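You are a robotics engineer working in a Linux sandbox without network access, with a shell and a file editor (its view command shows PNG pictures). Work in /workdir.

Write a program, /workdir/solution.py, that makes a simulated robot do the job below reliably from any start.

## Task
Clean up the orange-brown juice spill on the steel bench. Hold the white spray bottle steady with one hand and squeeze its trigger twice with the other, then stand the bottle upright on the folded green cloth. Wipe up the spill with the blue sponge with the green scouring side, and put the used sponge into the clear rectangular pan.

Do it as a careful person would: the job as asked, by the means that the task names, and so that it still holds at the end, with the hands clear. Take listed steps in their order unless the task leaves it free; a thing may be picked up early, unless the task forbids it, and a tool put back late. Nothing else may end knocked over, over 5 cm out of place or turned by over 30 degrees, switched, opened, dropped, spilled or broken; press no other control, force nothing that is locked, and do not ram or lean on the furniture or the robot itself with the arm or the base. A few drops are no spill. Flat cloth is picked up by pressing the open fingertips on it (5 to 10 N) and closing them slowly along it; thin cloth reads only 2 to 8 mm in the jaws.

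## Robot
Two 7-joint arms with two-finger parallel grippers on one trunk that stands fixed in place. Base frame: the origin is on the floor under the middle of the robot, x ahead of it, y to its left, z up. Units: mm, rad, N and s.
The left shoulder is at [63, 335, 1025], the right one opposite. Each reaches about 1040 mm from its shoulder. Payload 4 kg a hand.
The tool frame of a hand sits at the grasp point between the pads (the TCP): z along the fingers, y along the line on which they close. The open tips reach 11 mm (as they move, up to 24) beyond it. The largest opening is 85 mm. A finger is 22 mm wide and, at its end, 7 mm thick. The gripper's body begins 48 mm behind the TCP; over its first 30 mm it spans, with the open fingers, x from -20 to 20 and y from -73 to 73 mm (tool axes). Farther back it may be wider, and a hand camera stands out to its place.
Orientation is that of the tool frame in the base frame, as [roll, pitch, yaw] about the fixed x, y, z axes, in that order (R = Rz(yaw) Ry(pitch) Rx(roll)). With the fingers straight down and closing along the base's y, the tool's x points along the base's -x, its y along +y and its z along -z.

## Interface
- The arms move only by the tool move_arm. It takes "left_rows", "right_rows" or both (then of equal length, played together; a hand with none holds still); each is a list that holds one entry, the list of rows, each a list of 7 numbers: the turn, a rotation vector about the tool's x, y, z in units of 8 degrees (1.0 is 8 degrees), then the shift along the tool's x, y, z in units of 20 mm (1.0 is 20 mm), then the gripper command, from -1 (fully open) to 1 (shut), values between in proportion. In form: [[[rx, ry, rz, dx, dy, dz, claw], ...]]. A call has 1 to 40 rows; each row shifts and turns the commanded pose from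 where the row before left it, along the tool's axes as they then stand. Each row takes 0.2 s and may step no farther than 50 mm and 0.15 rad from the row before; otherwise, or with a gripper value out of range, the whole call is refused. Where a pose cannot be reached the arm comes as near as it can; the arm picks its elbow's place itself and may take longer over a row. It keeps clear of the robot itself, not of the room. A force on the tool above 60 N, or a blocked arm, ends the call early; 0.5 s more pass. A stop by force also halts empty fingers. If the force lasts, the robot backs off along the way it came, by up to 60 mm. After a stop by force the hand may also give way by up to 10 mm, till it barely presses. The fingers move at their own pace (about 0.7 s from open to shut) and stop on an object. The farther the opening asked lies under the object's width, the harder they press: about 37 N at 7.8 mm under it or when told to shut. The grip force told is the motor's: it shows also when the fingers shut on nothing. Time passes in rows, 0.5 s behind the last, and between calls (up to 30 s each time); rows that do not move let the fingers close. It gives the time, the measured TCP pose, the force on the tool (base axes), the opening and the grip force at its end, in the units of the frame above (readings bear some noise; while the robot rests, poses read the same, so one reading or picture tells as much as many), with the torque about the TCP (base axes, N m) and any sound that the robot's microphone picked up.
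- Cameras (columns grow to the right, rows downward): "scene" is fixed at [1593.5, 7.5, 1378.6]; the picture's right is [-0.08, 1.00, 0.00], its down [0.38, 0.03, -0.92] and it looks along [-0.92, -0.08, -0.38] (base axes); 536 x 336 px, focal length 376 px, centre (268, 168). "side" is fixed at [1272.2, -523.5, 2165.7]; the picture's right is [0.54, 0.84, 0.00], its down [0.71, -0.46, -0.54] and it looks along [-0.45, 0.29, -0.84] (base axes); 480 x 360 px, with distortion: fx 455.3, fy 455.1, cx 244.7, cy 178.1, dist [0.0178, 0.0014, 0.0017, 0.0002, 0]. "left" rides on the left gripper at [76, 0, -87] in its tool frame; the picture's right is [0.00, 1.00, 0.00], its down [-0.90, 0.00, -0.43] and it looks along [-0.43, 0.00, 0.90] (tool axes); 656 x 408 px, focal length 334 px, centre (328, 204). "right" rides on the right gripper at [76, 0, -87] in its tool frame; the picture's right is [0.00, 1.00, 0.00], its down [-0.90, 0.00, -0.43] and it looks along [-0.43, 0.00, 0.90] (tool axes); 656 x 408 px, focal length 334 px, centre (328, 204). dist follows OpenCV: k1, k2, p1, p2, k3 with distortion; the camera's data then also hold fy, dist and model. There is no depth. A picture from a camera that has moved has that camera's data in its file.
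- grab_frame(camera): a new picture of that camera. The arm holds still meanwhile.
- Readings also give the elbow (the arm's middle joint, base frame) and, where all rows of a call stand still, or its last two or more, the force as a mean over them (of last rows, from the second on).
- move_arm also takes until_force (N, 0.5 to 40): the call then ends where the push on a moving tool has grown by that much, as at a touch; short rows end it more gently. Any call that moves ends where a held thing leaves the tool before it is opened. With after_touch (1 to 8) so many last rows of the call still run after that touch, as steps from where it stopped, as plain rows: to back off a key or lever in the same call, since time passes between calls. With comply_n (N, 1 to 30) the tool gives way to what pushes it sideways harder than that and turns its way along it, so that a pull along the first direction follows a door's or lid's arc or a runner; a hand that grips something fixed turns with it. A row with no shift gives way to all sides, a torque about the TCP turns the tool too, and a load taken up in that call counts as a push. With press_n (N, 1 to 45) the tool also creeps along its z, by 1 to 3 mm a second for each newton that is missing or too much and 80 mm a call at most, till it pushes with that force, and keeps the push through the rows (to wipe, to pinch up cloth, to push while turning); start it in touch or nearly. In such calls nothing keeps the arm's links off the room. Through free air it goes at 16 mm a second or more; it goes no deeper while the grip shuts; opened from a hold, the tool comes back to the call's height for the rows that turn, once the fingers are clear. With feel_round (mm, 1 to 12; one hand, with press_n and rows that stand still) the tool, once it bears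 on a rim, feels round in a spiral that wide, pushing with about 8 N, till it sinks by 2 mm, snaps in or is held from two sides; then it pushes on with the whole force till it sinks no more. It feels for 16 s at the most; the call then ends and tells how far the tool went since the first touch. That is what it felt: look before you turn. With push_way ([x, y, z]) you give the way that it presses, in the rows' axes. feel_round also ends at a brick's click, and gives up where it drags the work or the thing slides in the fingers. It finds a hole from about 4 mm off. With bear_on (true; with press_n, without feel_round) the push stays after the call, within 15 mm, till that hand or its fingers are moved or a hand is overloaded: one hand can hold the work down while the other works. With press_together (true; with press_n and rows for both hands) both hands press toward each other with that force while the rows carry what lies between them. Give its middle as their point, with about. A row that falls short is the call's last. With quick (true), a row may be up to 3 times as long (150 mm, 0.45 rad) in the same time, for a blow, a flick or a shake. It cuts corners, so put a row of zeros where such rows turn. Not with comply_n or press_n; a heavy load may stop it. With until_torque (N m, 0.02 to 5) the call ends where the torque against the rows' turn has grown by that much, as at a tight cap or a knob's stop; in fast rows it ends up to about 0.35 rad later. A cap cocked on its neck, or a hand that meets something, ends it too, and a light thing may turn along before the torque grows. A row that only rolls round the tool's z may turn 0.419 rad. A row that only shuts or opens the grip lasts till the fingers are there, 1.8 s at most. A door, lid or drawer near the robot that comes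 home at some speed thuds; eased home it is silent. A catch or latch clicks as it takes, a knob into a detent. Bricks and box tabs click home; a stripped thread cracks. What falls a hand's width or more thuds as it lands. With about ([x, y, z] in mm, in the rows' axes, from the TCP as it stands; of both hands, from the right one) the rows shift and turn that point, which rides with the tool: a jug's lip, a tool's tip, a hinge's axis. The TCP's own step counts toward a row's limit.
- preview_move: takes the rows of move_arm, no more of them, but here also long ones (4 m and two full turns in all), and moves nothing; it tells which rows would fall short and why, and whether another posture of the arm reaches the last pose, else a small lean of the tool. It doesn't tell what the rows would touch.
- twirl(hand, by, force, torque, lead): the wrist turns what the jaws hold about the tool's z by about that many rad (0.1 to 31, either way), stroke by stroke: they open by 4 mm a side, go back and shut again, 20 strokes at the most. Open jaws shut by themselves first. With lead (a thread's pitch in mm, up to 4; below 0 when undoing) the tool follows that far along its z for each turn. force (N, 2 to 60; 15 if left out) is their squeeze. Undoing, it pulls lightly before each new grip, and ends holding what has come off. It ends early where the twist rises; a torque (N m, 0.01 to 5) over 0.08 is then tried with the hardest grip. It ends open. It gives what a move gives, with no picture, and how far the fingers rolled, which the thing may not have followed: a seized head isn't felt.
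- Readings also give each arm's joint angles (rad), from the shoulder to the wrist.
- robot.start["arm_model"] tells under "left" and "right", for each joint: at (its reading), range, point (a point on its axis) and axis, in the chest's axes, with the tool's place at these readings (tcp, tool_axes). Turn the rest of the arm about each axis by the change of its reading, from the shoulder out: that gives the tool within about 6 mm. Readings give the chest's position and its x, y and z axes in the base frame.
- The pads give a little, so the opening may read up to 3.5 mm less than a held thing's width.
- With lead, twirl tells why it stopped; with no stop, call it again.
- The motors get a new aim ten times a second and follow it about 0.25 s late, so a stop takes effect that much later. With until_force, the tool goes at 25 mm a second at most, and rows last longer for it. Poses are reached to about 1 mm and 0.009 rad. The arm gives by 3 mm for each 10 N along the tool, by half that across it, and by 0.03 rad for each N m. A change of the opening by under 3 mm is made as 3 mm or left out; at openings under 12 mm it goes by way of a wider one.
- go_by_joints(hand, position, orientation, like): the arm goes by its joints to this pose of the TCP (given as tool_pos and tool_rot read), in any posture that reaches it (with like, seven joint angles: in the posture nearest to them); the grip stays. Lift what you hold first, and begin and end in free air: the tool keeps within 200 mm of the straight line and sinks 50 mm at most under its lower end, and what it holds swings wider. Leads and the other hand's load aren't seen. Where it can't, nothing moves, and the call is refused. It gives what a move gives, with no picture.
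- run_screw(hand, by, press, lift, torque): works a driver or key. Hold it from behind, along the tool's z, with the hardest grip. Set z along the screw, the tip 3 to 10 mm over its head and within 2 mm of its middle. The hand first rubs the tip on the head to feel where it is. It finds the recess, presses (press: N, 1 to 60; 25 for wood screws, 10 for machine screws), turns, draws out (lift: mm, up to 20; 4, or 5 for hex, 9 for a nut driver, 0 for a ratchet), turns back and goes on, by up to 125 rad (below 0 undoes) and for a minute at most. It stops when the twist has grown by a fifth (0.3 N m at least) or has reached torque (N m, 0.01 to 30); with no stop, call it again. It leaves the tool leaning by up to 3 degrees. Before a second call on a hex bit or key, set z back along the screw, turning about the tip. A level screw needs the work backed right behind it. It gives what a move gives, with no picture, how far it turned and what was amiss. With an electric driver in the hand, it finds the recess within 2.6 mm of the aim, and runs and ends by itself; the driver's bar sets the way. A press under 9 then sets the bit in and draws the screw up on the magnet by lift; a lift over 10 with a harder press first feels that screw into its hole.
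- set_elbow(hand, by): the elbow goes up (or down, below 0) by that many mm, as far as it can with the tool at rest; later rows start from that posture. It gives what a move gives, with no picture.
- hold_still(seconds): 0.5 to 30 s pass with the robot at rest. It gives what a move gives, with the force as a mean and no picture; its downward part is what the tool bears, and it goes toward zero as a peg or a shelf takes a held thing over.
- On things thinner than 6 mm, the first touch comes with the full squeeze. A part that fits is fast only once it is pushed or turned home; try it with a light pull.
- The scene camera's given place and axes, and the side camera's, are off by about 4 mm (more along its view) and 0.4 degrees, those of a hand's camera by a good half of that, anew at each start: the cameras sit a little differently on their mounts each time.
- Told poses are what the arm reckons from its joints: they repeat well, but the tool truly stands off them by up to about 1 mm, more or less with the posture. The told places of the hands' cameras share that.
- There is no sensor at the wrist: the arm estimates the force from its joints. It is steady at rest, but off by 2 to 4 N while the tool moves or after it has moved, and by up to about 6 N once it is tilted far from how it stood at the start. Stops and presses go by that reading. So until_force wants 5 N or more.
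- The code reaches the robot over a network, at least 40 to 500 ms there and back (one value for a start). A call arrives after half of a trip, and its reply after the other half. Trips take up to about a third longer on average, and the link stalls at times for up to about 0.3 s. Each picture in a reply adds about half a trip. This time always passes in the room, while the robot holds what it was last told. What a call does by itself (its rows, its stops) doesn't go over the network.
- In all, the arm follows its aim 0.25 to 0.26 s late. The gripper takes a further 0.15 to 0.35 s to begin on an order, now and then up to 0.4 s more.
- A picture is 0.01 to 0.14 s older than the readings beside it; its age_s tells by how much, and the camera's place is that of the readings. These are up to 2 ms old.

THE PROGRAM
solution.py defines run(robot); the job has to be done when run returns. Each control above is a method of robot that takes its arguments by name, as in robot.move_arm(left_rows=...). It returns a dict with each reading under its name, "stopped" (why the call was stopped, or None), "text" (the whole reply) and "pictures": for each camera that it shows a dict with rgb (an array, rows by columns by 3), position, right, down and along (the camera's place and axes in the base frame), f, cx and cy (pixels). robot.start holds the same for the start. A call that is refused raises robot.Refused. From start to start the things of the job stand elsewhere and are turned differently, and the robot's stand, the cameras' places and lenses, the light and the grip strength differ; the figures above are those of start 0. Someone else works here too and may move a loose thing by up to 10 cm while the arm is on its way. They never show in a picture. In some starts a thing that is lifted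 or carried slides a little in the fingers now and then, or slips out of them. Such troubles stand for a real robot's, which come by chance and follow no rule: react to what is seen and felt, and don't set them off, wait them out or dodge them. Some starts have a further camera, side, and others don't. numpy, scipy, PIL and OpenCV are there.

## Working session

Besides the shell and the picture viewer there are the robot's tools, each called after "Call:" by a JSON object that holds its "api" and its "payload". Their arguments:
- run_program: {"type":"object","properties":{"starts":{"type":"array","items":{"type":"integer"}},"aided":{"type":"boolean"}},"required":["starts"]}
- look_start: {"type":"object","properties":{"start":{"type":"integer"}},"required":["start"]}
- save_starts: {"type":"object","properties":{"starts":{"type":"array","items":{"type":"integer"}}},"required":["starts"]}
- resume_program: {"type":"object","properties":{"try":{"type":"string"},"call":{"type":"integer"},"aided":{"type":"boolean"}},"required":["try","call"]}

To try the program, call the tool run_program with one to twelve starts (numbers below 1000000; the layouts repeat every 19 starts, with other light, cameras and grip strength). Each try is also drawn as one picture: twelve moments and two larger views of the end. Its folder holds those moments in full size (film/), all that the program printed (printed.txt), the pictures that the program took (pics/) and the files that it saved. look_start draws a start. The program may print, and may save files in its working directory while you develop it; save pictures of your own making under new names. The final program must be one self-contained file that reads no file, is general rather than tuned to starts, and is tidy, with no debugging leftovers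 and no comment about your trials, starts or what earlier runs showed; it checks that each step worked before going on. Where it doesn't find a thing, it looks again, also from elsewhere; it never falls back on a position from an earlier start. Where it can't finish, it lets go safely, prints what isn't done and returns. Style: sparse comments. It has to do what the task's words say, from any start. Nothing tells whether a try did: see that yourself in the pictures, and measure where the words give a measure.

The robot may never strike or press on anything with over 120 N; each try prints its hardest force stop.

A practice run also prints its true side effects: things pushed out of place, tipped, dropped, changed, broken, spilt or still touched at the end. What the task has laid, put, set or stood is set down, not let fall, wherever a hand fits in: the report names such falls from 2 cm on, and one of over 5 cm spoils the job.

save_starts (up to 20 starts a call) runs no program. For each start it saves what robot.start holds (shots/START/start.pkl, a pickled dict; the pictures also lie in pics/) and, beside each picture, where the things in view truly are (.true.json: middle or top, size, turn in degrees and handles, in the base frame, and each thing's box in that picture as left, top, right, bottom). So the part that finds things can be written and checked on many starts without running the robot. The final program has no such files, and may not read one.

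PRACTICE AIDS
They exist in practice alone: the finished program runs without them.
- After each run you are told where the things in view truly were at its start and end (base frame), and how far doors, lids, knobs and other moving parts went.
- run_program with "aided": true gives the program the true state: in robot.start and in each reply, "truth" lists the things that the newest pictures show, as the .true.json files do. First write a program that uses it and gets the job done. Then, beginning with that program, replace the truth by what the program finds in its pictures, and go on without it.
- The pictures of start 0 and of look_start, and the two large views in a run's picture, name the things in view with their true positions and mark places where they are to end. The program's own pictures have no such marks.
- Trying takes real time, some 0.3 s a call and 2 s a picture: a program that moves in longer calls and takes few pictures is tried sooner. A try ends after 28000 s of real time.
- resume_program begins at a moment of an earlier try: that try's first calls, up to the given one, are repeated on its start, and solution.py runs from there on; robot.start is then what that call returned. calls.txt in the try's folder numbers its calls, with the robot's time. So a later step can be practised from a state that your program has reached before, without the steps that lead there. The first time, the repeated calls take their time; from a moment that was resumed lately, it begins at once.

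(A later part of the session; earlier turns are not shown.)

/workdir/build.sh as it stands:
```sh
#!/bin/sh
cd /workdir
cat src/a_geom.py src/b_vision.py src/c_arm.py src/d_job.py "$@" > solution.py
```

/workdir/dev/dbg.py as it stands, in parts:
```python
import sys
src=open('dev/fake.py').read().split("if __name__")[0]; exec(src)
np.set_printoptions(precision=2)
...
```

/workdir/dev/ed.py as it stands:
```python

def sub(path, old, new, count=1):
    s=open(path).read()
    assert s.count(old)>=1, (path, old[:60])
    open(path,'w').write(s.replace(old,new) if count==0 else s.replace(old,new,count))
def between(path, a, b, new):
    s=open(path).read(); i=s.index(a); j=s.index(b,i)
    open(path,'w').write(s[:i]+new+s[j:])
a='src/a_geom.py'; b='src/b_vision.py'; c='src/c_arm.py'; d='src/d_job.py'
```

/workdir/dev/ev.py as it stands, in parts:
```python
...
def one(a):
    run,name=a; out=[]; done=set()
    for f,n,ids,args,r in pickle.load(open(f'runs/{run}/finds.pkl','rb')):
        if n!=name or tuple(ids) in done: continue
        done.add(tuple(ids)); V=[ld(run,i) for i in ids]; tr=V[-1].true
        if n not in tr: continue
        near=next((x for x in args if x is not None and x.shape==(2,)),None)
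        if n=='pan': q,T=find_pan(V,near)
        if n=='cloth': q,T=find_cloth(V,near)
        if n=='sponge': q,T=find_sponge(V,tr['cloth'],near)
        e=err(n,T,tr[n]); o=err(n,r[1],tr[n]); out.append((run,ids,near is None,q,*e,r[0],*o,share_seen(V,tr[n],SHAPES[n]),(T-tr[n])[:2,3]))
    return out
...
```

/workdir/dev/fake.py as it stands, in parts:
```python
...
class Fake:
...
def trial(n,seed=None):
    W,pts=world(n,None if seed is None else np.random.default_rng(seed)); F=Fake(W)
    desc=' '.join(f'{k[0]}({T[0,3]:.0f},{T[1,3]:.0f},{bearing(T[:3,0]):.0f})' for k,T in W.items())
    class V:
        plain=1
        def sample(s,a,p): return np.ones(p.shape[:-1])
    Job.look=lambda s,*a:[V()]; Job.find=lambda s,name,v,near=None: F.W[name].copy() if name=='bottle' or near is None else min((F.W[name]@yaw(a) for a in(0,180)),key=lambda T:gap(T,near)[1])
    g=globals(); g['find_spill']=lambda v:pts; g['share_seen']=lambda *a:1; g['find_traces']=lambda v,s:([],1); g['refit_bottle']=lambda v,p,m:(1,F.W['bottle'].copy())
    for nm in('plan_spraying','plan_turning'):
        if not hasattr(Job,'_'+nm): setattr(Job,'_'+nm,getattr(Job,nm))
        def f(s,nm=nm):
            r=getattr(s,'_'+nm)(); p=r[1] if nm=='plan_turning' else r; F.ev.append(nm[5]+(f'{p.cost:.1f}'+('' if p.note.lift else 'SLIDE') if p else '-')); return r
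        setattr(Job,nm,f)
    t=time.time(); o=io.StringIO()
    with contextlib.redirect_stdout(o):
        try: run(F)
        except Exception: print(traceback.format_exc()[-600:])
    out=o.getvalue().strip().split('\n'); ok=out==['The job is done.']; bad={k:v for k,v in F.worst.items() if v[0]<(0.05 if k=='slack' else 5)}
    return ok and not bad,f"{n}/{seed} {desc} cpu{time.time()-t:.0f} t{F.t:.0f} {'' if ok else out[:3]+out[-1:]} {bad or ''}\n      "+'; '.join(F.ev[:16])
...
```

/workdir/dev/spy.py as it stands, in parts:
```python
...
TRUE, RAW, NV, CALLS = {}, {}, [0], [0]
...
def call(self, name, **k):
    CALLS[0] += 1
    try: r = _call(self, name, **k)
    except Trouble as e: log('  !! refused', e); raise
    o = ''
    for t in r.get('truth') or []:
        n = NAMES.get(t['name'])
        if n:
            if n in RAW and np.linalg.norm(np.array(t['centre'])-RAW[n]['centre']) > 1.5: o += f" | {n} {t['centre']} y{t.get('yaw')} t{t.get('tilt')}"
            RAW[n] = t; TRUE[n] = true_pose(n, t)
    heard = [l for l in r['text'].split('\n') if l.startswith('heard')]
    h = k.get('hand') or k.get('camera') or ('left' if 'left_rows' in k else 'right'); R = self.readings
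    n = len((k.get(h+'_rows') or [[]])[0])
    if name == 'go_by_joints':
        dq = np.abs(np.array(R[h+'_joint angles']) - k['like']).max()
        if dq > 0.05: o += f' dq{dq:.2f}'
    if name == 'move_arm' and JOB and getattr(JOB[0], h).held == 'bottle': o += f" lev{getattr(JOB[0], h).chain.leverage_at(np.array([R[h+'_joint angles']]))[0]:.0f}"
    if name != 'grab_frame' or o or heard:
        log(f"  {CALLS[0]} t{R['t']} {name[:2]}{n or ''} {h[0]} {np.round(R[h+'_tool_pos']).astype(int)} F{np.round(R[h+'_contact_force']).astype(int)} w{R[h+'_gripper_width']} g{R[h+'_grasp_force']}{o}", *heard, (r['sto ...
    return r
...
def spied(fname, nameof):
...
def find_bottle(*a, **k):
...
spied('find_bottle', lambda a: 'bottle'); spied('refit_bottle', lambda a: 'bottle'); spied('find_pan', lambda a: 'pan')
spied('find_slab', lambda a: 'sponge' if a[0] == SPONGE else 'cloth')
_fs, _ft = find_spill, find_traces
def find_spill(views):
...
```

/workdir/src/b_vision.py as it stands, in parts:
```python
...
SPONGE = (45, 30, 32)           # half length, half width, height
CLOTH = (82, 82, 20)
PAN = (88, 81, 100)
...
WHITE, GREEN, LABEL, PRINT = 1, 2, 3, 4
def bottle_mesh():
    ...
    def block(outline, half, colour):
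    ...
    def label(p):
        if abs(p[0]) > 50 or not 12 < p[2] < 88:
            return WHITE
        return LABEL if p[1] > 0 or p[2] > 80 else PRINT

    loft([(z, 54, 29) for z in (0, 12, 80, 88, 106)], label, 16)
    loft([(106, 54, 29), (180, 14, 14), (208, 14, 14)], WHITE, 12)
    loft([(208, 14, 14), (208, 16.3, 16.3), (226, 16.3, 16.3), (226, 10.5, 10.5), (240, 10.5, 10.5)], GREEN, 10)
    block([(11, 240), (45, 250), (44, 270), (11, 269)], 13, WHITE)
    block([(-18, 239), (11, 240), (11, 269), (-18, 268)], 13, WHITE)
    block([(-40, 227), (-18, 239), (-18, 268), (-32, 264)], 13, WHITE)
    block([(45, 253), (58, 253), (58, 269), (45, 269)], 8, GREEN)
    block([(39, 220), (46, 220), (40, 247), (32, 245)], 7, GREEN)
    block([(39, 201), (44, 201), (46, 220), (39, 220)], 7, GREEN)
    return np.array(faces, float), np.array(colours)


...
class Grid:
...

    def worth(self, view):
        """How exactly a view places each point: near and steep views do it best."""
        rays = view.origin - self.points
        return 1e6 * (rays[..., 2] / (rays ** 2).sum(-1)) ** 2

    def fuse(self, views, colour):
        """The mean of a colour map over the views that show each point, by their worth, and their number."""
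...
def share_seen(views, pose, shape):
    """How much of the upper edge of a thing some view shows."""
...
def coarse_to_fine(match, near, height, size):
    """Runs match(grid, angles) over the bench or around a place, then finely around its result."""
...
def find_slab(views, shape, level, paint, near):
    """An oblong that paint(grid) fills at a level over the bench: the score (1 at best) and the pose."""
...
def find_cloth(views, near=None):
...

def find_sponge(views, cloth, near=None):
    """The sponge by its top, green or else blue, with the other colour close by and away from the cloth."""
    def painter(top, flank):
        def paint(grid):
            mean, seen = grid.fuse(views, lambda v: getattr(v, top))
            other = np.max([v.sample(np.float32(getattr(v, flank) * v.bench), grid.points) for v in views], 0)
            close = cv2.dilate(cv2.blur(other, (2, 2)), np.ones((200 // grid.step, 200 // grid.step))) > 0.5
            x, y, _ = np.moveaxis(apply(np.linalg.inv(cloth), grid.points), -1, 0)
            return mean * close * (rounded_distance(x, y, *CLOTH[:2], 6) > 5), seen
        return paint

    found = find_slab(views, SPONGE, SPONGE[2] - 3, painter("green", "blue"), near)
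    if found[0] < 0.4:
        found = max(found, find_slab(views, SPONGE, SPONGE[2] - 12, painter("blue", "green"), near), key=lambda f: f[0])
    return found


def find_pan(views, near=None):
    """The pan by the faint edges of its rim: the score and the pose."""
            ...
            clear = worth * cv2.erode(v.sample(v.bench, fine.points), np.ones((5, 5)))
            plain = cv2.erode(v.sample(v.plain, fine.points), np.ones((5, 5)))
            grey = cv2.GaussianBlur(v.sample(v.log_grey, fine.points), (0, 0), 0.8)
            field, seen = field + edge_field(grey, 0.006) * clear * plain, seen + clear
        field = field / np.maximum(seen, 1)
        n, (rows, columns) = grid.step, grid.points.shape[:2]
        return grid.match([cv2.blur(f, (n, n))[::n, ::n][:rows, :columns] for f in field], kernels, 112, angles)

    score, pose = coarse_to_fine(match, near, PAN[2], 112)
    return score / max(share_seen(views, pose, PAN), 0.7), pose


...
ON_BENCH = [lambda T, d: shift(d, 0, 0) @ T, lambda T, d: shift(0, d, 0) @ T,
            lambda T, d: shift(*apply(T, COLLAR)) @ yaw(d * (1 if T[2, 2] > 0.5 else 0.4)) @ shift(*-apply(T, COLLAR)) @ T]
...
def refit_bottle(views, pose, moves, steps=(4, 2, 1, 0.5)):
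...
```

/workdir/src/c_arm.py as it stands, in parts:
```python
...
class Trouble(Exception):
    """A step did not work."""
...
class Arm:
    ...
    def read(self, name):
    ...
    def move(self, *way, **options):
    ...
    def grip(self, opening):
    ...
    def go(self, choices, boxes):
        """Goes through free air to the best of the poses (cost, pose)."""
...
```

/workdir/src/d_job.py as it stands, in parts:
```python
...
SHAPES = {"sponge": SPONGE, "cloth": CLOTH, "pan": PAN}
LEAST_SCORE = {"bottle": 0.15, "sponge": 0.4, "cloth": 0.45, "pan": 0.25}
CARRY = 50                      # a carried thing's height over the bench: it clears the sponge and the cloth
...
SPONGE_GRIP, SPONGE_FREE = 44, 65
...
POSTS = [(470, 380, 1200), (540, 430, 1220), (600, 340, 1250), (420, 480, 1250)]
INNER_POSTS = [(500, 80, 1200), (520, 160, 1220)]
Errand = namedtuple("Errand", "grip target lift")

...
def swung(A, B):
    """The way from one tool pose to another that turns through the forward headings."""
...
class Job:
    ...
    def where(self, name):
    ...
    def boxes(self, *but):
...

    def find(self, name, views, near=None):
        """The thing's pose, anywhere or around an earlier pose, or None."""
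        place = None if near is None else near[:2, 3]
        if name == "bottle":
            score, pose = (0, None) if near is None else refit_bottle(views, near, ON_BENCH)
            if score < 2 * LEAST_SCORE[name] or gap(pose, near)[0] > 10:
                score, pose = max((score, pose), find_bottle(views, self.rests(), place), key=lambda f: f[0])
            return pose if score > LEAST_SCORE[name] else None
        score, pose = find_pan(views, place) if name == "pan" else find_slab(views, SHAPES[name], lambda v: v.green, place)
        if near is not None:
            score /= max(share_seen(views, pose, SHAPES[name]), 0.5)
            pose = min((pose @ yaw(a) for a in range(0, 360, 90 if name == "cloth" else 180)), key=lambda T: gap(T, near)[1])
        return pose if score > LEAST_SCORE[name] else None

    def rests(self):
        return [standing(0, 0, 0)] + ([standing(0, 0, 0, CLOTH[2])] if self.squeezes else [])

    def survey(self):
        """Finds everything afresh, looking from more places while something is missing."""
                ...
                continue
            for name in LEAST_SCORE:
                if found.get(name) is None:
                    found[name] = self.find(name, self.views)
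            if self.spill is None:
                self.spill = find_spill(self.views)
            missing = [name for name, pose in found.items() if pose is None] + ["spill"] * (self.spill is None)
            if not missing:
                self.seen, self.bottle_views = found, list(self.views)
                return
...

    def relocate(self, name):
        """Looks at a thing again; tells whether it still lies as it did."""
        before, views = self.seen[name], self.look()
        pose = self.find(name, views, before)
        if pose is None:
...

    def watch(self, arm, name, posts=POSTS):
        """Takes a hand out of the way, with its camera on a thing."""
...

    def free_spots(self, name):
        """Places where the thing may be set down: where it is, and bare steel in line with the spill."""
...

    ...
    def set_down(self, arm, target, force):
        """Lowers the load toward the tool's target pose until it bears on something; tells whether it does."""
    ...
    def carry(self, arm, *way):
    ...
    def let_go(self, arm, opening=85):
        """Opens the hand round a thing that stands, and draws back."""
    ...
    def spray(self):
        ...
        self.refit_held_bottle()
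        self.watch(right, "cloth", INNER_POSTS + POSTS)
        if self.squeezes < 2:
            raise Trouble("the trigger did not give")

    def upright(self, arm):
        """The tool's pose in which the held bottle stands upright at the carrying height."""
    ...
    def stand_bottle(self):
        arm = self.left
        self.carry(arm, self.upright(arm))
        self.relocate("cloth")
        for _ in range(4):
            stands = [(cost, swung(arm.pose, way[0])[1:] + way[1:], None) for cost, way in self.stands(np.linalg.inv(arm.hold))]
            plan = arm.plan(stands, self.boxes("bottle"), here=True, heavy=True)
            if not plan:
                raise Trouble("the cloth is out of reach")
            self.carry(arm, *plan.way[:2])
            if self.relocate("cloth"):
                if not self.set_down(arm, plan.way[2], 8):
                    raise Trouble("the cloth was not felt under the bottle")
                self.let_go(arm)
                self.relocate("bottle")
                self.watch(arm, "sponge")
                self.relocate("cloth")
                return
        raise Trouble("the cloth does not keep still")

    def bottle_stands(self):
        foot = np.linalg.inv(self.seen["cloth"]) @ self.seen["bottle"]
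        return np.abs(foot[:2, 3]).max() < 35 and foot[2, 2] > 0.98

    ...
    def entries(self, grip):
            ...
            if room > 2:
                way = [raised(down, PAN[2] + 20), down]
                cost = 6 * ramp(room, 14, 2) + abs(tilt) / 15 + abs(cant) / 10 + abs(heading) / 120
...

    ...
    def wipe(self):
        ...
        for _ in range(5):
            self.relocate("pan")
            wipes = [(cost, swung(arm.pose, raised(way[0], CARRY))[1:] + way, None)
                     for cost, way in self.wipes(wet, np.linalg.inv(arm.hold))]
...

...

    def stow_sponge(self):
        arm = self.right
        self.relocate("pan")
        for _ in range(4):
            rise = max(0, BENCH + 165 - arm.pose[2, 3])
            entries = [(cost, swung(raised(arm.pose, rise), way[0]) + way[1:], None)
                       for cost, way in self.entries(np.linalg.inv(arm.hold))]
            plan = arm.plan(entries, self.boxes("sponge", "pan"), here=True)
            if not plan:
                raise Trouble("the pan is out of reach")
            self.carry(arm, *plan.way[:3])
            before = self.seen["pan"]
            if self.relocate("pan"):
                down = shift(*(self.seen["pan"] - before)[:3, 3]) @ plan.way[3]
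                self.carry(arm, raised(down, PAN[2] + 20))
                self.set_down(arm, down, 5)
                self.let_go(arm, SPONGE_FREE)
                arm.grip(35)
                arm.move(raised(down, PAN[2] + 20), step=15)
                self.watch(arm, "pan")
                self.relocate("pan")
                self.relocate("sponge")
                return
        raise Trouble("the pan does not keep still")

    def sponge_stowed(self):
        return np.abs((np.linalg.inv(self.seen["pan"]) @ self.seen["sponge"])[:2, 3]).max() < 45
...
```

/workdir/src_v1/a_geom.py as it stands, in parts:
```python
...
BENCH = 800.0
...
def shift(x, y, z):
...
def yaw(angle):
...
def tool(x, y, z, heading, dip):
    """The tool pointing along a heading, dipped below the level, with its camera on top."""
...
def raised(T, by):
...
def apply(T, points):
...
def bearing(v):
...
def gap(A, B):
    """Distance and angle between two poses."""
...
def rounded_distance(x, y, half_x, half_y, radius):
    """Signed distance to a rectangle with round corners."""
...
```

View /workdir/dev/m1.png

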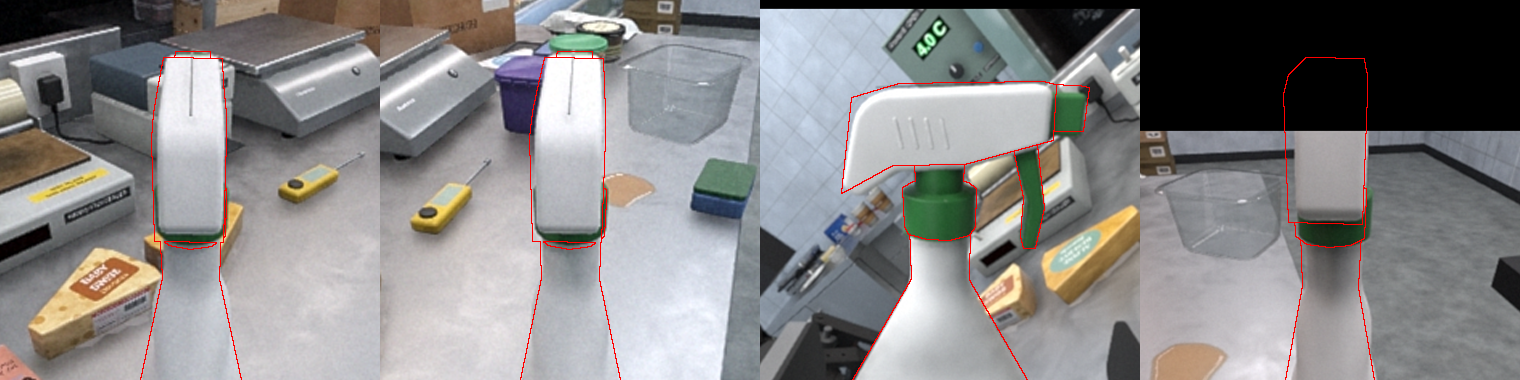

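```bash
cd /workdir && python3 - <<'E'
exec(open('dev/ed.py').read())
sub(b,'block([(-40, 227), (-18, 239), (-18, 268), (-32, 264)], 13, WHITE)','block([(-39, 228), (-18, 239), (-18, 268), (-33, 262)], 12.5, WHITE)')
sub(b,'(11, 269)], 13, WHITE)','(11, 269)], 12.5, WHITE)')
sub(b,'(-18, 268)], 13, WHITE)','(-18, 268)], 12.5, WHITE)')
sub(b,'''    score, pose = coarse_to_fine(match, near, PAN[2], 112)
    return score / max(share_seen(views, pose, PAN), 0.7), pose
''','''    score, pose = coarse_to_fine(match, near, PAN[2], 112)
    return score * (share_seen(views, pose, PAN) > 0.6), pose
''')
between(b,'def find_sponge(','    found = find_slab(views, SPONGE, SPONGE[2] - 3','''def find_sponge(views, cloth, pan, near=None):
    """The sponge by its top, green or else blue: off the cloth, and with its other colour close by or in the pan."""
    def painter(top, flank):
        def paint(grid):
            mean, seen = grid.fuse(views, lambda v: getattr(v, top))
            other = np.max([v.sample(np.float32(getattr(v, flank) * v.bench), grid.points) for v in views], 0)
            close = cv2.dilate(cv2.blur(other, (2, 2)), np.ones((200 // grid.step, 200 // grid.step))) > 0.5
            close |= near is not None and top == "green"
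            return mean * (close | grid.covered(pan, PAN)) * ~grid.covered(cloth, CLOTH), seen
        return paint

''')
sub(b,'''    def worth(self, view):''','''    def covered(self, pose, shape):
        x, y, _ = np.moveaxis(apply(np.linalg.inv(pose), self.points), -1, 0)
        return rounded_distance(x, y, *shape[:2], 6) < 5

    def worth(self, view):''')
sub(d,'LEAST_SCORE = {"bottle": 0.15, "sponge": 0.4, "cloth": 0.45, "pan": 0.25}','LEAST_SCORE = {"bottle": 0.15, "cloth": 0.42, "pan": 0.25, "sponge": 0.4}')
sub(d,'INNER_POSTS = [(500, 80, 1200), (520, 160, 1220)]\n','')
between(d,'    def find(self','    def rests(self','''    def find(self, name, views, known, near=None):
        """The thing's pose, anywhere or around an earlier pose, or None."""
        place = None if near is None else near[:2, 3]
        if name == "bottle":
            score, pose = (0, None) if near is None else refit_bottle(views, near, ON_BENCH)
            if score < 0.3 or gap(pose, near)[0] > 10:
                score, pose = max((score, pose), find_bottle(views, self.rests(), place), key=lambda f: f[0])
            if near is not None and gap(pose, near)[0] < 10:
                score += 0.3
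        elif name == "cloth":
            score, pose = find_cloth(views, place)
        elif name == "pan":
            score, pose = find_pan(views, place)
        else:
            score, pose = find_sponge(views, known["cloth"], known["pan"], place) if {"cloth", "pan"} <= set(known) else (0, None)
        if score < LEAST_SCORE[name]:
            return None
        if near is not None and name != "bottle":
            pose = min((pose @ yaw(a) for a in range(0, 360, 90 if name == "cloth" else 180)), key=lambda T: gap(T, near)[1])
        return pose

''')
between(d,'            for name in LEAST_SCORE:','            if not missing:','''            for name in LEAST_SCORE:
                pose = found[name] if name in found else self.find(name, self.views, found)
                if pose is not None:
                    found[name] = pose
            if self.spill is None:
                self.spill = find_spill(self.views)
            missing = [name for name in LEAST_SCORE if name not in found] + ["spill"] * (self.spill is None)
''')
sub(d,'pose = self.find(name, views, before)','pose = self.find(name, views, self.seen, before)')
between(d,'    def watch(self','    def free_spots(','''    def watch(self, arm, name, posts=()):
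        """Takes a hand out of the way, or to one of the given posts, with its camera on a thing."""
        choices = []
        for cost, post in enumerate([*posts, *((x, arm.out * y, z) for x, y, z in POSTS)]):
            d = self.where(name)[:3, 3] - post
            dip = math.degrees(math.atan2(-d[2], math.hypot(d[0], d[1]))) - 18
            choices.append((cost, tool(*post, bearing(d), dip)))
        arm.go(choices, self.boxes())

''')
sub(d,'''        self.watch(right, "cloth", INNER_POSTS + POSTS)
''','')
between(d,'        self.carry(arm, self.upright(arm))\n        self.relocate("cloth")','    def bottle_stands(','''        self.carry(arm, self.upright(arm))
        for _ in range(4):
            stands = [(cost, swung(arm.pose, way[0])[1:] + way[1:], None) for cost, way in self.stands(np.linalg.inv(arm.hold))]
            plan = arm.plan(stands, self.boxes("bottle"), here=True, heavy=True)
            if not plan:
                raise Trouble("the cloth is out of reach")
            self.carry(arm, *plan.way[:2])
            x, y = self.seen["cloth"][:2, 3]
            self.watch(self.right, "cloth", [(x - 150, y - 330, 1220), (x - 200, y - 400, 1220), (500, min(y - 450, 0), 1200)])
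            if self.relocate("cloth"):
                if not self.set_down(arm, plan.way[2], 8):
                    raise Trouble("the cloth was not felt under the bottle")
                self.let_go(arm)
                self.relocate("bottle")
                self.relocate("cloth")
                self.watch(self.right, "sponge")
                self.watch(arm, "sponge")
                return
        raise Trouble("the cloth does not keep still")

''')
sub(d,'''            self.relocate("pan")
            wipes =''','''            wipes =''')
between(d,'    def stow_sponge(self','    def sponge_stowed(','''    def stow_sponge(self):
        arm = self.right
        for _ in range(4):
            rise = max(0, BENCH + 165 - arm.pose[2, 3])
            entries = [(cost, swung(raised(arm.pose, rise), way[0]) + way[1:], None)
                       for cost, way in self.entries(np.linalg.inv(arm.hold))]
            plan = arm.plan(entries, self.boxes("sponge", "pan"), here=True)
            if not plan:
                raise Trouble("the pan is out of reach")
            self.carry(arm, *plan.way[:3])
            before = self.seen["pan"]
            if self.relocate("pan"):
                down = shift(*(self.seen["pan"] - before)[:3, 3]) @ plan.way[3]
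                self.carry(arm, raised(down, PAN[2] + 20), step=22)
                self.set_down(arm, down, 5)
                self.let_go(arm, SPONGE_FREE)
                arm.grip(35)
                arm.move(raised(down, PAN[2] + 20), step=15)
                self.watch(arm, "pan")
                self.relocate("pan")
                self.relocate("sponge")
                return
        raise Trouble("the pan does not keep still")

'''.replace(', step=22)',')'))
sub(d,'way = [raised(down, PAN[2] + 20), down]','way = [raised(down, PAN[2] + 90), down]')

p='dev/spy.py'
sub(p,'''spied('find_slab', lambda a: 'sponge' if a[0] == SPONGE else 'cloth')''','''spied('find_sponge', lambda a: 'sponge'); spied('find_cloth', lambda a: 'cloth')''')
sub(p,'''if n in RAW and np.linalg.norm(np.array(t['centre'])-RAW[n]['centre']) > 1.5: o += f" | {n} {t['centre']} y{t.get('yaw')} t{t.get('tilt')}"''',
 '''if n in RAW and np.linalg.norm(np.array(t['centre'])-RAW[n]['centre']) > 1.5: o += f" | {n} {np.round(t['centre']).astype(int)}" + (f" y{t['yaw']:.0f} t{t.get('tilt')}" if 'yaw' in t else '')''')
sub(p,'''(r['stopped'] or '')[:150])''','''(r['stopped'] or '').replace('stopped in ', '').replace('the force on the tool changed by as much as was asked', 'TOUCH').split(';')[0][:100])''')
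sub('dev/fake.py','lambda s,name,v,near=None','lambda s,name,v,known,near=None')
sub('dev/ev.py',"find_sponge(V,tr['cloth'],near)","find_sponge(V,tr['cloth'],tr['pan'],near)")
E
python3 dev/ev.py sponge 012 | grep -e "start0 103" -e "start13 69"; python3 dev/fake.py $(seq 0 18) | grep -v "^      " | cut -c1-250; ./build.sh dev/spy.py
```

```text
012_start0 103 2 n q0.75 e3.2 a-0.2 | old q0.64 e3.2 a-0.2 | seen 1.00 [ 3.2 -0.6]
0/None b(619,17,-106) s(662,171,172) c(713,416,-141) p(672,-497,-33) cpu4 t157  
1/None b(676,152,-88) s(659,-231,-96) c(772,398,176) p(749,-454,-111) cpu4 t143  
2/None b(650,-54,65) s(834,-35,109) c(680,477,105) p(763,-458,-180) cpu13 t204  
3/None b(649,229,6) s(704,71,157) c(671,434,-165) p(749,-336,-88) cpu6 t195  
4/None b(628,-21,120) s(794,29,98) c(693,552,119) p(702,-556,-165) cpu15 t245  
5/None b(732,436,128) s(654,169,122) c(687,639,80) p(685,-480,36) cpu15 t238  
6/None b(656,220,150) s(720,-81,-108) c(725,437,101) p(743,-568,-72) cpu8 t220  
7/None b(669,151,-106) s(788,-56,-145) c(723,428,-139) p(694,-447,177) cpu5 t161  
8/None b(586,164,-6) s(757,-74,-103) c(684,352,89) p(643,-420,-72) cpu8 t191  
9/None b(590,172,21) s(621,-8,117) c(657,541,53) p(650,-383,-108) cpu10 t188  
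10/None b(905,-2,67) s(709,83,147) c(735,324,-89) p(731,-378,118) cpu6 t195  
11/None b(624,105,-57) s(770,5,136) c(667,572,-161) p(720,-409,91) cpu4 t154  
12/None b(727,185,116) s(755,51,148) c(739,473,-22) p(653,-509,-107) cpu9 t217  
13/None b(683,76,-19) s(626,-132,-132) c(712,431,-9) p(663,-397,25) cpu4 t157  
14/None b(690,60,-58) s(831,124,-107) c(752,441,-166) p(719,-328,5) cpu8 t175  
15/None b(698,-25,32) s(629,-174,180) c(662,345,107) p(759,-346,-9) cpu4 t158  
16/None b(610,162,158) s(734,8,164) c(653,515,22) p(672,-438,29) cpu5 t178  
17/None b(750,147,-154) s(863,-15,-114) c(706,317,-4) p(767,-427,-89) cpu5 t175  
18/None b(702,43,-109) s(711,-89,-165) c(673,318,-112) p(718,-555,148) cpu4 t161  
19 of 19
```

Call:
{"api": "run_program", "payload": {"starts": [0,1,2,3,4,5,6,7,8,9], "aided": true}}

```text
start 0: the program ran to its end; ended at 2147 s after 1294 calls; force stops 0; side effects: sponge was laid on the spill, not wiped over it; picture: runs/013_start0/film.png
truly, at the start (base frame, mm): spray bottle middle [619.0, 17.0, 935.0], turned 74.0 degrees; spray bottle trigger middle [609.0, -18.0, 1025.0], turned to -0.0 degrees (shut 0.0, open 20.0); folded cleaning cloth middle [713.0, 416.0, 810.0], turned -141.0 degrees; sponge middle [662.0, 171.0, 816.0]; returns pan middle [672.0, -497.0, 850.0], turned -33.0 degrees
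truly, at the end (base frame, mm): spray bottle middle [585.0, -53.0, 935.0], turned 88.0 degrees; spray bottle trigger middle [584.0, -90.0, 1025.0], turned to -0.0 degrees (shut 0.0, open 20.0); folded cleaning cloth middle [713.0, 416.0, 810.0], turned -141.0 degrees; sponge middle [662.0, 171.0, 816.0]; returns pan middle [672.0, -497.0, 850.0], turned -33.0 degrees
truly, parts that move: spray bottle trigger turns from 0 (shut) to 20 (open) degrees: -0 at the start, -0 to -0 on the way, -0 at the end; thermometer button slides from 0 (shut) to 3 (open) mm: -0 at the start, -0 to -0 on the way, -0 at the end
Trouble: the bottle could not be taken from behind.
Trouble: the bottle could not be taken from behind.
Trouble: the bottle could not be taken from behind.
Trouble: the bottle could not be taken from behind.
Trouble: the bottle could not be taken from behind.
Trouble: the bottle could not be taken from behind.
Trouble: the bottle could not be taken from behind.
Trouble: the bottle could not be taken from behind.
Trouble: the bottle could not be taken from behind.
Trouble: the bottle could not be taken from behind.
Trouble: the bottle could not be taken from behind.
Not done: squeezing the trigger twice; standing the bottle on the cloth; wiping up the spill; putting the sponge into the pan.

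start 1: the program ran to its end; ended at 185 s after 91 calls; force stops 0; side effects: none; picture: runs/013_start1/film.png
truly, at the start (base frame, mm): spray bottle middle [676.0, 152.0, 935.0], turned 92.0 degrees; spray bottle trigger middle [678.0, 116.0, 1025.0], turned to -0.0 degrees (shut 0.0, open 20.0); folded cleaning cloth middle [772.0, 398.0, 810.0], turned 176.0 degrees; sponge middle [659.0, -231.0, 816.0]; returns pan middle [749.0, -454.0, 850.0], turned -111.0 degrees
truly, at the end (base frame, mm): spray bottle middle [774.0, 396.0, 955.0], turned 136.0 degrees; spray bottle trigger middle [800.0, 370.0, 1045.0], turned to -0.0 degrees (shut 0.0, open 20.0); folded cleaning cloth middle [772.0, 398.0, 810.0], turned 176.0 degrees; sponge middle [752.0, -447.0, 820.0]; returns pan middle [749.0, -454.0, 850.0], turned -111.0 degrees
truly, parts that move: spray bottle trigger turns from 0 (shut) to 20 (open) degrees: -0 at the start, -0 to 20 on the way, -0 at the end; thermometer button slides from 0 (shut) to 3 (open) mm: -0 at the start, -0 to -0 on the way, -0 at the end; sealer switch turns from -22 (shut) to 22 (open) degrees: -22 at the start, -22 to -22 on the way, -22 at the end; deli scale tare button slides from 0 (shut) to 2 (open) mm: -0 at the start, -0 to -0 on the way, -0 at the end; print button slides from 0 (shut) to 3 (open) mm: -0 at the start, -0 to -0 on the way, -0 at the end; printer switch turns from -22 (shut) to 22 (open) degrees: -22 at the start, -22 to -22 on the way, -22 at the end
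The job is done.

start 2: the program ran to its end; ended at 598 s after 265 calls; force stops 0; side effects: spray cleaner tipped; spray cleaner on the floor; sponge was laid on the spill, not wiped over it; picture: runs/013_start2/film.png
truly, at the start (base frame, mm): spray bottle middle [650.0, -54.0, 935.0], turned -115.0 degrees; spray bottle trigger middle [666.0, -21.0, 1025.0], turned to -0.0 degrees (shut 0.0, open 20.0); folded cleaning cloth middle [680.0, 477.0, 810.0], turned 105.0 degrees; sponge middle [834.0, -35.0, 816.0]; returns pan middle [763.0, -458.0, 850.0], turned -180.0 degrees
truly, at the end (base frame, mm): spray bottle middle [382.0, -195.0, 27.0], turned 129.0 degrees; spray bottle trigger middle [335.0, -281.0, 25.0], turned to -0.0 degrees (shut 0.0, open 20.0); folded cleaning cloth middle [680.0, 477.0, 810.0], turned 105.0 degrees; sponge middle [834.0, -35.0, 816.0]; returns pan middle [763.0, -458.0, 850.0], turned -180.0 degrees; tub lid middle [925.0, -400.0, 885.0], turned -90.0 degrees
truly, parts that move: spray bottle trigger turns from 0 (shut) to 20 (open) degrees: -0 at the start, -0 to -0 on the way, -0 at the end; thermometer button slides from 0 (shut) to 3 (open) mm: -0 at the start, -0 to -0 on the way, -0 at the end; printer switch turns from -22 (shut) to 22 (open) degrees: -22 at the start, -22 to -22 on the way, -22 at the end; sealer switch turns from -22 (shut) to 22 (open) degrees: -22 at the start, -22 to -22 on the way, -22 at the end; print button slides from 0 (shut) to 3 (open) mm: -0 at the start, -0 to -0 on the way, -0 at the end
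Trouble: the bottle is not where it was.
Trouble: the bottle does not sit in the hand as it should.
Trouble: the bottle is not where it was.
Trouble: could not find the bottle.
Trouble: could not find the bottle.
Trouble: could not find the bottle.
Trouble: could not find the bottle.
Trouble: could not find the bottle.
Trouble: could not find the bottle.
Trouble: could not find the bottle.
Trouble: could not find the bottle.
Not done: squeezing the trigger twice; standing the bottle on the cloth; wiping up the spill; putting the sponge into the pan.

start 3: the program ran to its end; ended at 1371 s after 651 calls; force stops 0; side effects: sponge was laid on the spill, not wiped over it; picture: runs/013_start3/film.png
truly, at the start (base frame, mm): spray bottle middle [649.0, 229.0, 935.0], turned -174.0 degrees; spray bottle trigger middle [686.0, 233.0, 1025.0], turned to -0.0 degrees (shut 0.0, open 20.0); folded cleaning cloth middle [671.0, 434.0, 810.0], turned -165.0 degrees; sponge middle [704.0, 71.0, 816.0]; returns pan middle [749.0, -336.0, 850.0], turned -88.0 degrees
truly, at the end (base frame, mm): spray bottle middle [650.0, 219.0, 935.0], turned -159.0 degrees; spray bottle trigger middle [684.0, 232.0, 1025.0], turned to -0.0 degrees (shut 0.0, open 20.0); folded cleaning cloth middle [671.0, 434.0, 810.0], turned -165.0 degrees; sponge middle [704.0, 71.0, 816.0]; returns pan middle [749.0, -336.0, 850.0], turned -88.0 degrees
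truly, parts that move: spray bottle trigger turns from 0 (shut) to 20 (open) degrees: -0 at the start, -0 to -0 on the way, -0 at the end; thermometer button slides from 0 (shut) to 3 (open) mm: -0 at the start, -0 to -0 on the way, -0 at the end
Trouble: the bottle could not be taken from behind.
Trouble: the bottle is not where it was.
Trouble: the bottle could not be taken from behind.
Trouble: the bottle is not where it was.
Trouble: the bottle is not where it was.
Trouble: the bottle could not be taken from behind.
Trouble: the bottle is not in the hand.
Trouble: the bottle is not in the hand.
Trouble: the bottle is not in the hand.
Trouble: the bottle could not be taken from behind.
Trouble: the bottle is not in the hand.
Not done: squeezing the trigger twice; standing the bottle on the cloth; wiping up the spill; putting the sponge into the pan.

start 4: the program ran to its end; ended at 2778 s after 1333 calls; force stops 0; side effects: sponge was laid on the spill, not wiped over it; picture: runs/013_start4/film.png
truly, at the start (base frame, mm): spray bottle middle [628.0, -21.0, 935.0], turned -60.0 degrees; spray bottle trigger middle [609.0, 11.0, 1025.0], turned to -0.0 degrees (shut 0.0, open 20.0); folded cleaning cloth middle [693.0, 552.0, 810.0], turned 119.0 degrees; sponge middle [794.0, 29.0, 816.0]; returns pan middle [702.0, -556.0, 850.0], turned -165.0 degrees
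truly, at the end (base frame, mm): spray bottle middle [625.0, -93.0, 935.0], turned -179.0 degrees; spray bottle trigger middle [661.0, -92.0, 1025.0], turned to -0.0 degrees (shut 0.0, open 20.0); folded cleaning cloth middle [693.0, 552.0, 810.0], turned 119.0 degrees; sponge middle [794.0, 29.0, 816.0]; returns pan middle [702.0, -556.0, 850.0], turned -165.0 degrees
truly, parts that move: spray bottle trigger turns from 0 (shut) to 20 (open) degrees: -0 at the start, -0 to -0 on the way, -0 at the end; thermometer button slides from 0 (shut) to 3 (open) mm: -0 at the start, -0 to -0 on the way, -0 at the end; deli scale tare button slides from 0 (shut) to 2 (open) mm: -0 at the start, -0 to -0 on the way, -0 at the end
Trouble: the bottle is not in the hand.
Trouble: the bottle is not in the hand.
Trouble: the bottle is not in the hand.
Trouble: the bottle could not be taken from behind.
Trouble: the bottle could not be taken from behind.
Trouble: the bottle could not be taken from behind.
Trouble: the bottle is not in the hand.
Trouble: the bottle could not be taken from behind.
Trouble: the bottle could not be taken from behind.
Trouble: the bottle is not in the hand.
Trouble: the bottle is not in the hand.
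Not done: squeezing the trigger twice; standing the bottle on the cloth; wiping up the spill; putting the sponge into the pan.

start 5: the program ran to its end; ended at 579 s after 338 calls; force stops 0; side effects: sponge was laid on the spill, not wiped over it; picture: runs/013_start5/film.png
truly, at the start (base frame, mm): spray bottle middle [732.0, 436.0, 935.0], turned -52.0 degrees; spray bottle trigger middle [709.0, 465.0, 1025.0], turned to -0.0 degrees (shut 0.0, open 20.0); folded cleaning cloth middle [687.0, 639.0, 810.0], turned 80.0 degrees; sponge middle [654.0, 169.0, 816.0]; returns pan middle [685.0, -480.0, 850.0], turned 36.0 degrees
truly, at the end (base frame, mm): spray bottle middle [737.0, 434.0, 935.0], turned -45.0 degrees; spray bottle trigger middle [711.0, 460.0, 1025.0], turned to -0.0 degrees (shut 0.0, open 20.0); folded cleaning cloth middle [687.0, 639.0, 810.0], turned 80.0 degrees; sponge middle [654.0, 169.0, 816.0]; returns pan middle [685.0, -480.0, 850.0], turned 36.0 degrees; spare price tag middle [910.0, 640.0, 801.0], turned -90.0 degrees; spare price tag middle [910.0, 520.0, 801.0], turned -90.0 degrees; fresh cut baby swiss wedge middle [928.0, 391.0, 818.0], turned -80.0 degrees
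truly, parts that move: spray bottle trigger turns from 0 (shut) to 20 (open) degrees: -0 at the start, -0 to -0 on the way, -0 at the end; sealer switch turns from -22 (shut) to 22 (open) degrees: -22 at the start, -22 to -22 on the way, -22 at the end
Trouble: the bottle is not where it was.
Trouble: the bottle is not where it was.
Trouble: the bottle is not where it was.
Trouble: the bottle is not where it was.
Trouble: the bottle is not where it was.
Trouble: the bottle is not where it was.
Trouble: the bottle is not where it was.
Trouble: the bottle is not where it was.
Trouble: the bottle is not where it was.
Trouble: the bottle is not where it was.
Trouble: the bottle is not where it was.
Not done: squeezing the trigger twice; standing the bottle on the cloth; wiping up the spill; putting the sponge into the pan.

start 6: the program ran to its end; ended at 452 s after 184 calls; force stops 0; side effects: sponge was laid on the spill, not wiped over it; picture: runs/013_start6/film.png
truly, at the start (base frame, mm): spray bottle middle [656.0, 220.0, 935.0], turned -30.0 degrees; spray bottle trigger middle [624.0, 238.0, 1025.0], turned to -0.0 degrees (shut 0.0, open 20.0); folded cleaning cloth middle [725.0, 437.0, 810.0], turned 101.0 degrees; sponge middle [720.0, -81.0, 816.0]; returns pan middle [743.0, -568.0, 850.0], turned -72.0 degrees
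truly, at the end (base frame, mm): spray bottle middle [730.0, 430.0, 955.0], turned 134.0 degrees; spray bottle trigger middle [755.0, 403.0, 1045.0], turned to -0.0 degrees (shut 0.0, open 20.0); folded cleaning cloth middle [725.0, 437.0, 810.0], turned 101.0 degrees; sponge middle [720.0, -81.0, 816.0]; returns pan middle [743.0, -568.0, 850.0], turned -72.0 degrees
truly, parts that move: spray bottle trigger turns from 0 (shut) to 20 (open) degrees: -0 at the start, -0 to 20 on the way, -0 at the end; thermometer button slides from 0 (shut) to 3 (open) mm: -0 at the start, -0 to -0 on the way, -0 at the end; sealer switch turns from -22 (shut) to 22 (open) degrees: -22 at the start, -22 to -22 on the way, -22 at the end; printer switch turns from -22 (shut) to 22 (open) degrees: -22 at the start, -22 to -22 on the way, -22 at the end; print button slides from 0 (shut) to 3 (open) mm: -0 at the start, -0 to -0 on the way, -0 at the end
Trouble: the sponge is not where it was.
Trouble: the sponge is out of reach.
Trouble: the sponge is out of reach.
Trouble: the sponge is out of reach.
Trouble: the sponge is out of reach.
Trouble: the sponge is out of reach.
Trouble: the sponge is out of reach.
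Trouble: the sponge is out of reach.
Trouble: the sponge is out of reach.
Trouble: the sponge is out of reach.
Not done: wiping up the spill; putting the sponge into the pan.

start 7: the program ran to its end; ended at 1771 s after 1069 calls; force stops 0; side effects: sponge was laid on the spill, not wiped over it; picture: runs/013_start7/film.png
truly, at the start (base frame, mm): spray bottle middle [669.0, 151.0, 935.0], turned 74.0 degrees; spray bottle trigger middle [660.0, 116.0, 1025.0], turned to -0.0 degrees (shut 0.0, open 20.0); folded cleaning cloth middle [723.0, 428.0, 810.0], turned -139.0 degrees; sponge middle [788.0, -56.0, 816.0]; returns pan middle [694.0, -447.0, 850.0], turned 177.0 degrees
truly, at the end (base frame, mm): spray bottle middle [637.0, 114.0, 935.0], turned 106.0 degrees; spray bottle trigger middle [647.0, 79.0, 1025.0], turned to -0.0 degrees (shut 0.0, open 20.0); folded cleaning cloth middle [723.0, 428.0, 810.0], turned -139.0 degrees; sponge middle [788.0, -56.0, 816.0]; returns pan middle [694.0, -447.0, 850.0], turned 177.0 degrees; fresh cut alpine reserve wedge middle [932.0, 169.0, 816.0], turned 100.0 degrees; fresh cut baby swiss wedge middle [928.0, 341.0, 818.0], turned -80.0 degrees
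truly, parts that move: spray bottle trigger turns from 0 (shut) to 20 (open) degrees: -0 at the start, -0 to -0 on the way, -0 at the end; thermometer button slides from 0 (shut) to 3 (open) mm: -0 at the start, -0 to -0 on the way, -0 at the end; sealer switch turns from -22 (shut) to 22 (open) degrees: -22 at the start, -22 to -22 on the way, -22 at the end
Trouble: the bottle is not in the hand.
Trouble: the bottle is not in the hand.
Trouble: the bottle is not in the hand.
Trouble: the bottle could not be taken from behind.
Trouble: the bottle could not be taken from behind.
Trouble: the bottle is not in the hand.
Trouble: the bottle is not in the hand.
Trouble: the bottle is not in the hand.
Trouble: the bottle could not be taken from behind.
Trouble: the bottle could not be taken from behind.
Trouble: the bottle is not in the hand.
Not done: squeezing the trigger twice; standing the bottle on the cloth; wiping up the spill; putting the sponge into the pan.

start 8: the program ran to its end; ended at 1683 s after 782 calls; force stops 0; side effects: sponge was laid on the spill, not wiped over it; picture: runs/013_start8/film.png
truly, at the start (base frame, mm): spray bottle middle [586.0, 164.0, 935.0], turned 174.0 degrees; spray bottle trigger middle [622.0, 160.0, 1025.0], turned to -0.0 degrees (shut 0.0, open 20.0); folded cleaning cloth middle [684.0, 352.0, 810.0], turned 89.0 degrees; sponge middle [757.0, -74.0, 816.0]; returns pan middle [643.0, -420.0, 850.0], turned -72.0 degrees
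truly, at the end (base frame, mm): spray bottle middle [607.0, 171.0, 935.0], turned -120.0 degrees; spray bottle trigger middle [626.0, 203.0, 1025.0], turned to -0.0 degrees (shut 0.0, open 20.0); folded cleaning cloth middle [684.0, 352.0, 810.0], turned 89.0 degrees; sponge middle [757.0, -74.0, 816.0]; returns pan middle [643.0, -420.0, 850.0], turned -72.0 degrees; fresh cut alpine reserve wedge middle [882.0, 119.0, 816.0], turned 100.0 degrees; thermometer button middle [885.0, -57.0, 819.0], slid to -0.0 (shut 0.0, open 3.0); probe thermometer middle [885.0, -136.0, 809.0], turned -90.0 degrees
truly, parts that move: spray bottle trigger turns from 0 (shut) to 20 (open) degrees: -0 at the start, -0 to -0 on the way, -0 at the end; print button slides from 0 (shut) to 3 (open) mm: -0 at the start, -0 to -0 on the way, -0 at the end; printer switch turns from -22 (shut) to 22 (open) degrees: -22 at the start, -22 to -22 on the way, -22 at the end; thermometer button slides from 0 (shut) to 3 (open) mm: -0 at the start, -0 to -0 on the way, -0 at the end; deli scale tare button slides from 0 (shut) to 2 (open) mm: -0 at the start, -0 to -0 on the way, -0 at the end; printer lid turns from 0 (shut) to 80 (open) degrees: -0 at the start, -0 to -0 on the way, -0 at the end
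Trouble: the bottle is not in the hand.
Trouble: the bottle is not in the hand.
Trouble: the bottle is not where it was.
Trouble: the bottle could not be taken from behind.
Trouble: the bottle could not be taken from behind.
Trouble: the bottle could not be taken from behind.
Trouble: the bottle is not in the hand.
Trouble: the bottle is not in the hand.
Trouble: the bottle is not in the hand.
Trouble: the bottle is not in the hand.
Trouble: the bottle is not in the hand.
Not done: squeezing the trigger twice; standing the bottle on the cloth; wiping up the spill; putting the sponge into the pan.

start 9: the program ran to its end; ended at 1709 s after 950 calls; force stops 0; side effects: sponge was laid on the spill, not wiped over it; picture: runs/013_start9/film.png
truly, at the start (base frame, mm): spray bottle middle [590.0, 172.0, 935.0], turned -159.0 degrees; spray bottle trigger middle [624.0, 185.0, 1025.0], turned to -0.0 degrees (shut 0.0, open 20.0); folded cleaning cloth middle [657.0, 541.0, 810.0], turned 53.0 degrees; sponge middle [621.0, -8.0, 816.0]; returns pan middle [650.0, -383.0, 850.0], turned -108.0 degrees
truly, at the end (base frame, mm): spray bottle middle [580.0, 210.0, 935.0], turned -112.0 degrees; spray bottle trigger middle [594.0, 244.0, 1025.0], turned to -0.0 degrees (shut 0.0, open 20.0); folded cleaning cloth middle [657.0, 541.0, 810.0], turned 53.0 degrees; sponge middle [621.0, -8.0, 816.0]; returns pan middle [650.0, -383.0, 850.0], turned -108.0 degrees; tub lid middle [875.0, -350.0, 885.0], turned -90.0 degrees; expired brined feta tub middle [875.0, -350.0, 843.0], turned -90.0 degrees; fresh cut alpine reserve wedge middle [882.0, 169.0, 816.0], turned 100.0 degrees
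truly, parts that move: spray bottle trigger turns from 0 (shut) to 20 (open) degrees: -0 at the start, -0 to -0 on the way, -0 at the end; thermometer button slides from 0 (shut) to 3 (open) mm: -0 at the start, -0 to -0 on the way, -0 at the end
Trouble: the bottle is not in the hand.
Trouble: the bottle could not be taken from behind.
Trouble: the bottle could not be taken from behind.
Trouble: the bottle could not be taken from behind.
Trouble: the bottle could not be taken from behind.
Trouble: the bottle could not be taken from behind.
Trouble: the bottle is not in the hand.
Trouble: the bottle is not in the hand.
Trouble: the bottle is not in the hand.
Trouble: the bottle is not in the hand.
Trouble: could not find the bottle.
Not done: squeezing the trigger twice; standing the bottle on the cloth; wiping up the spill; putting the sponge into the pan.
```

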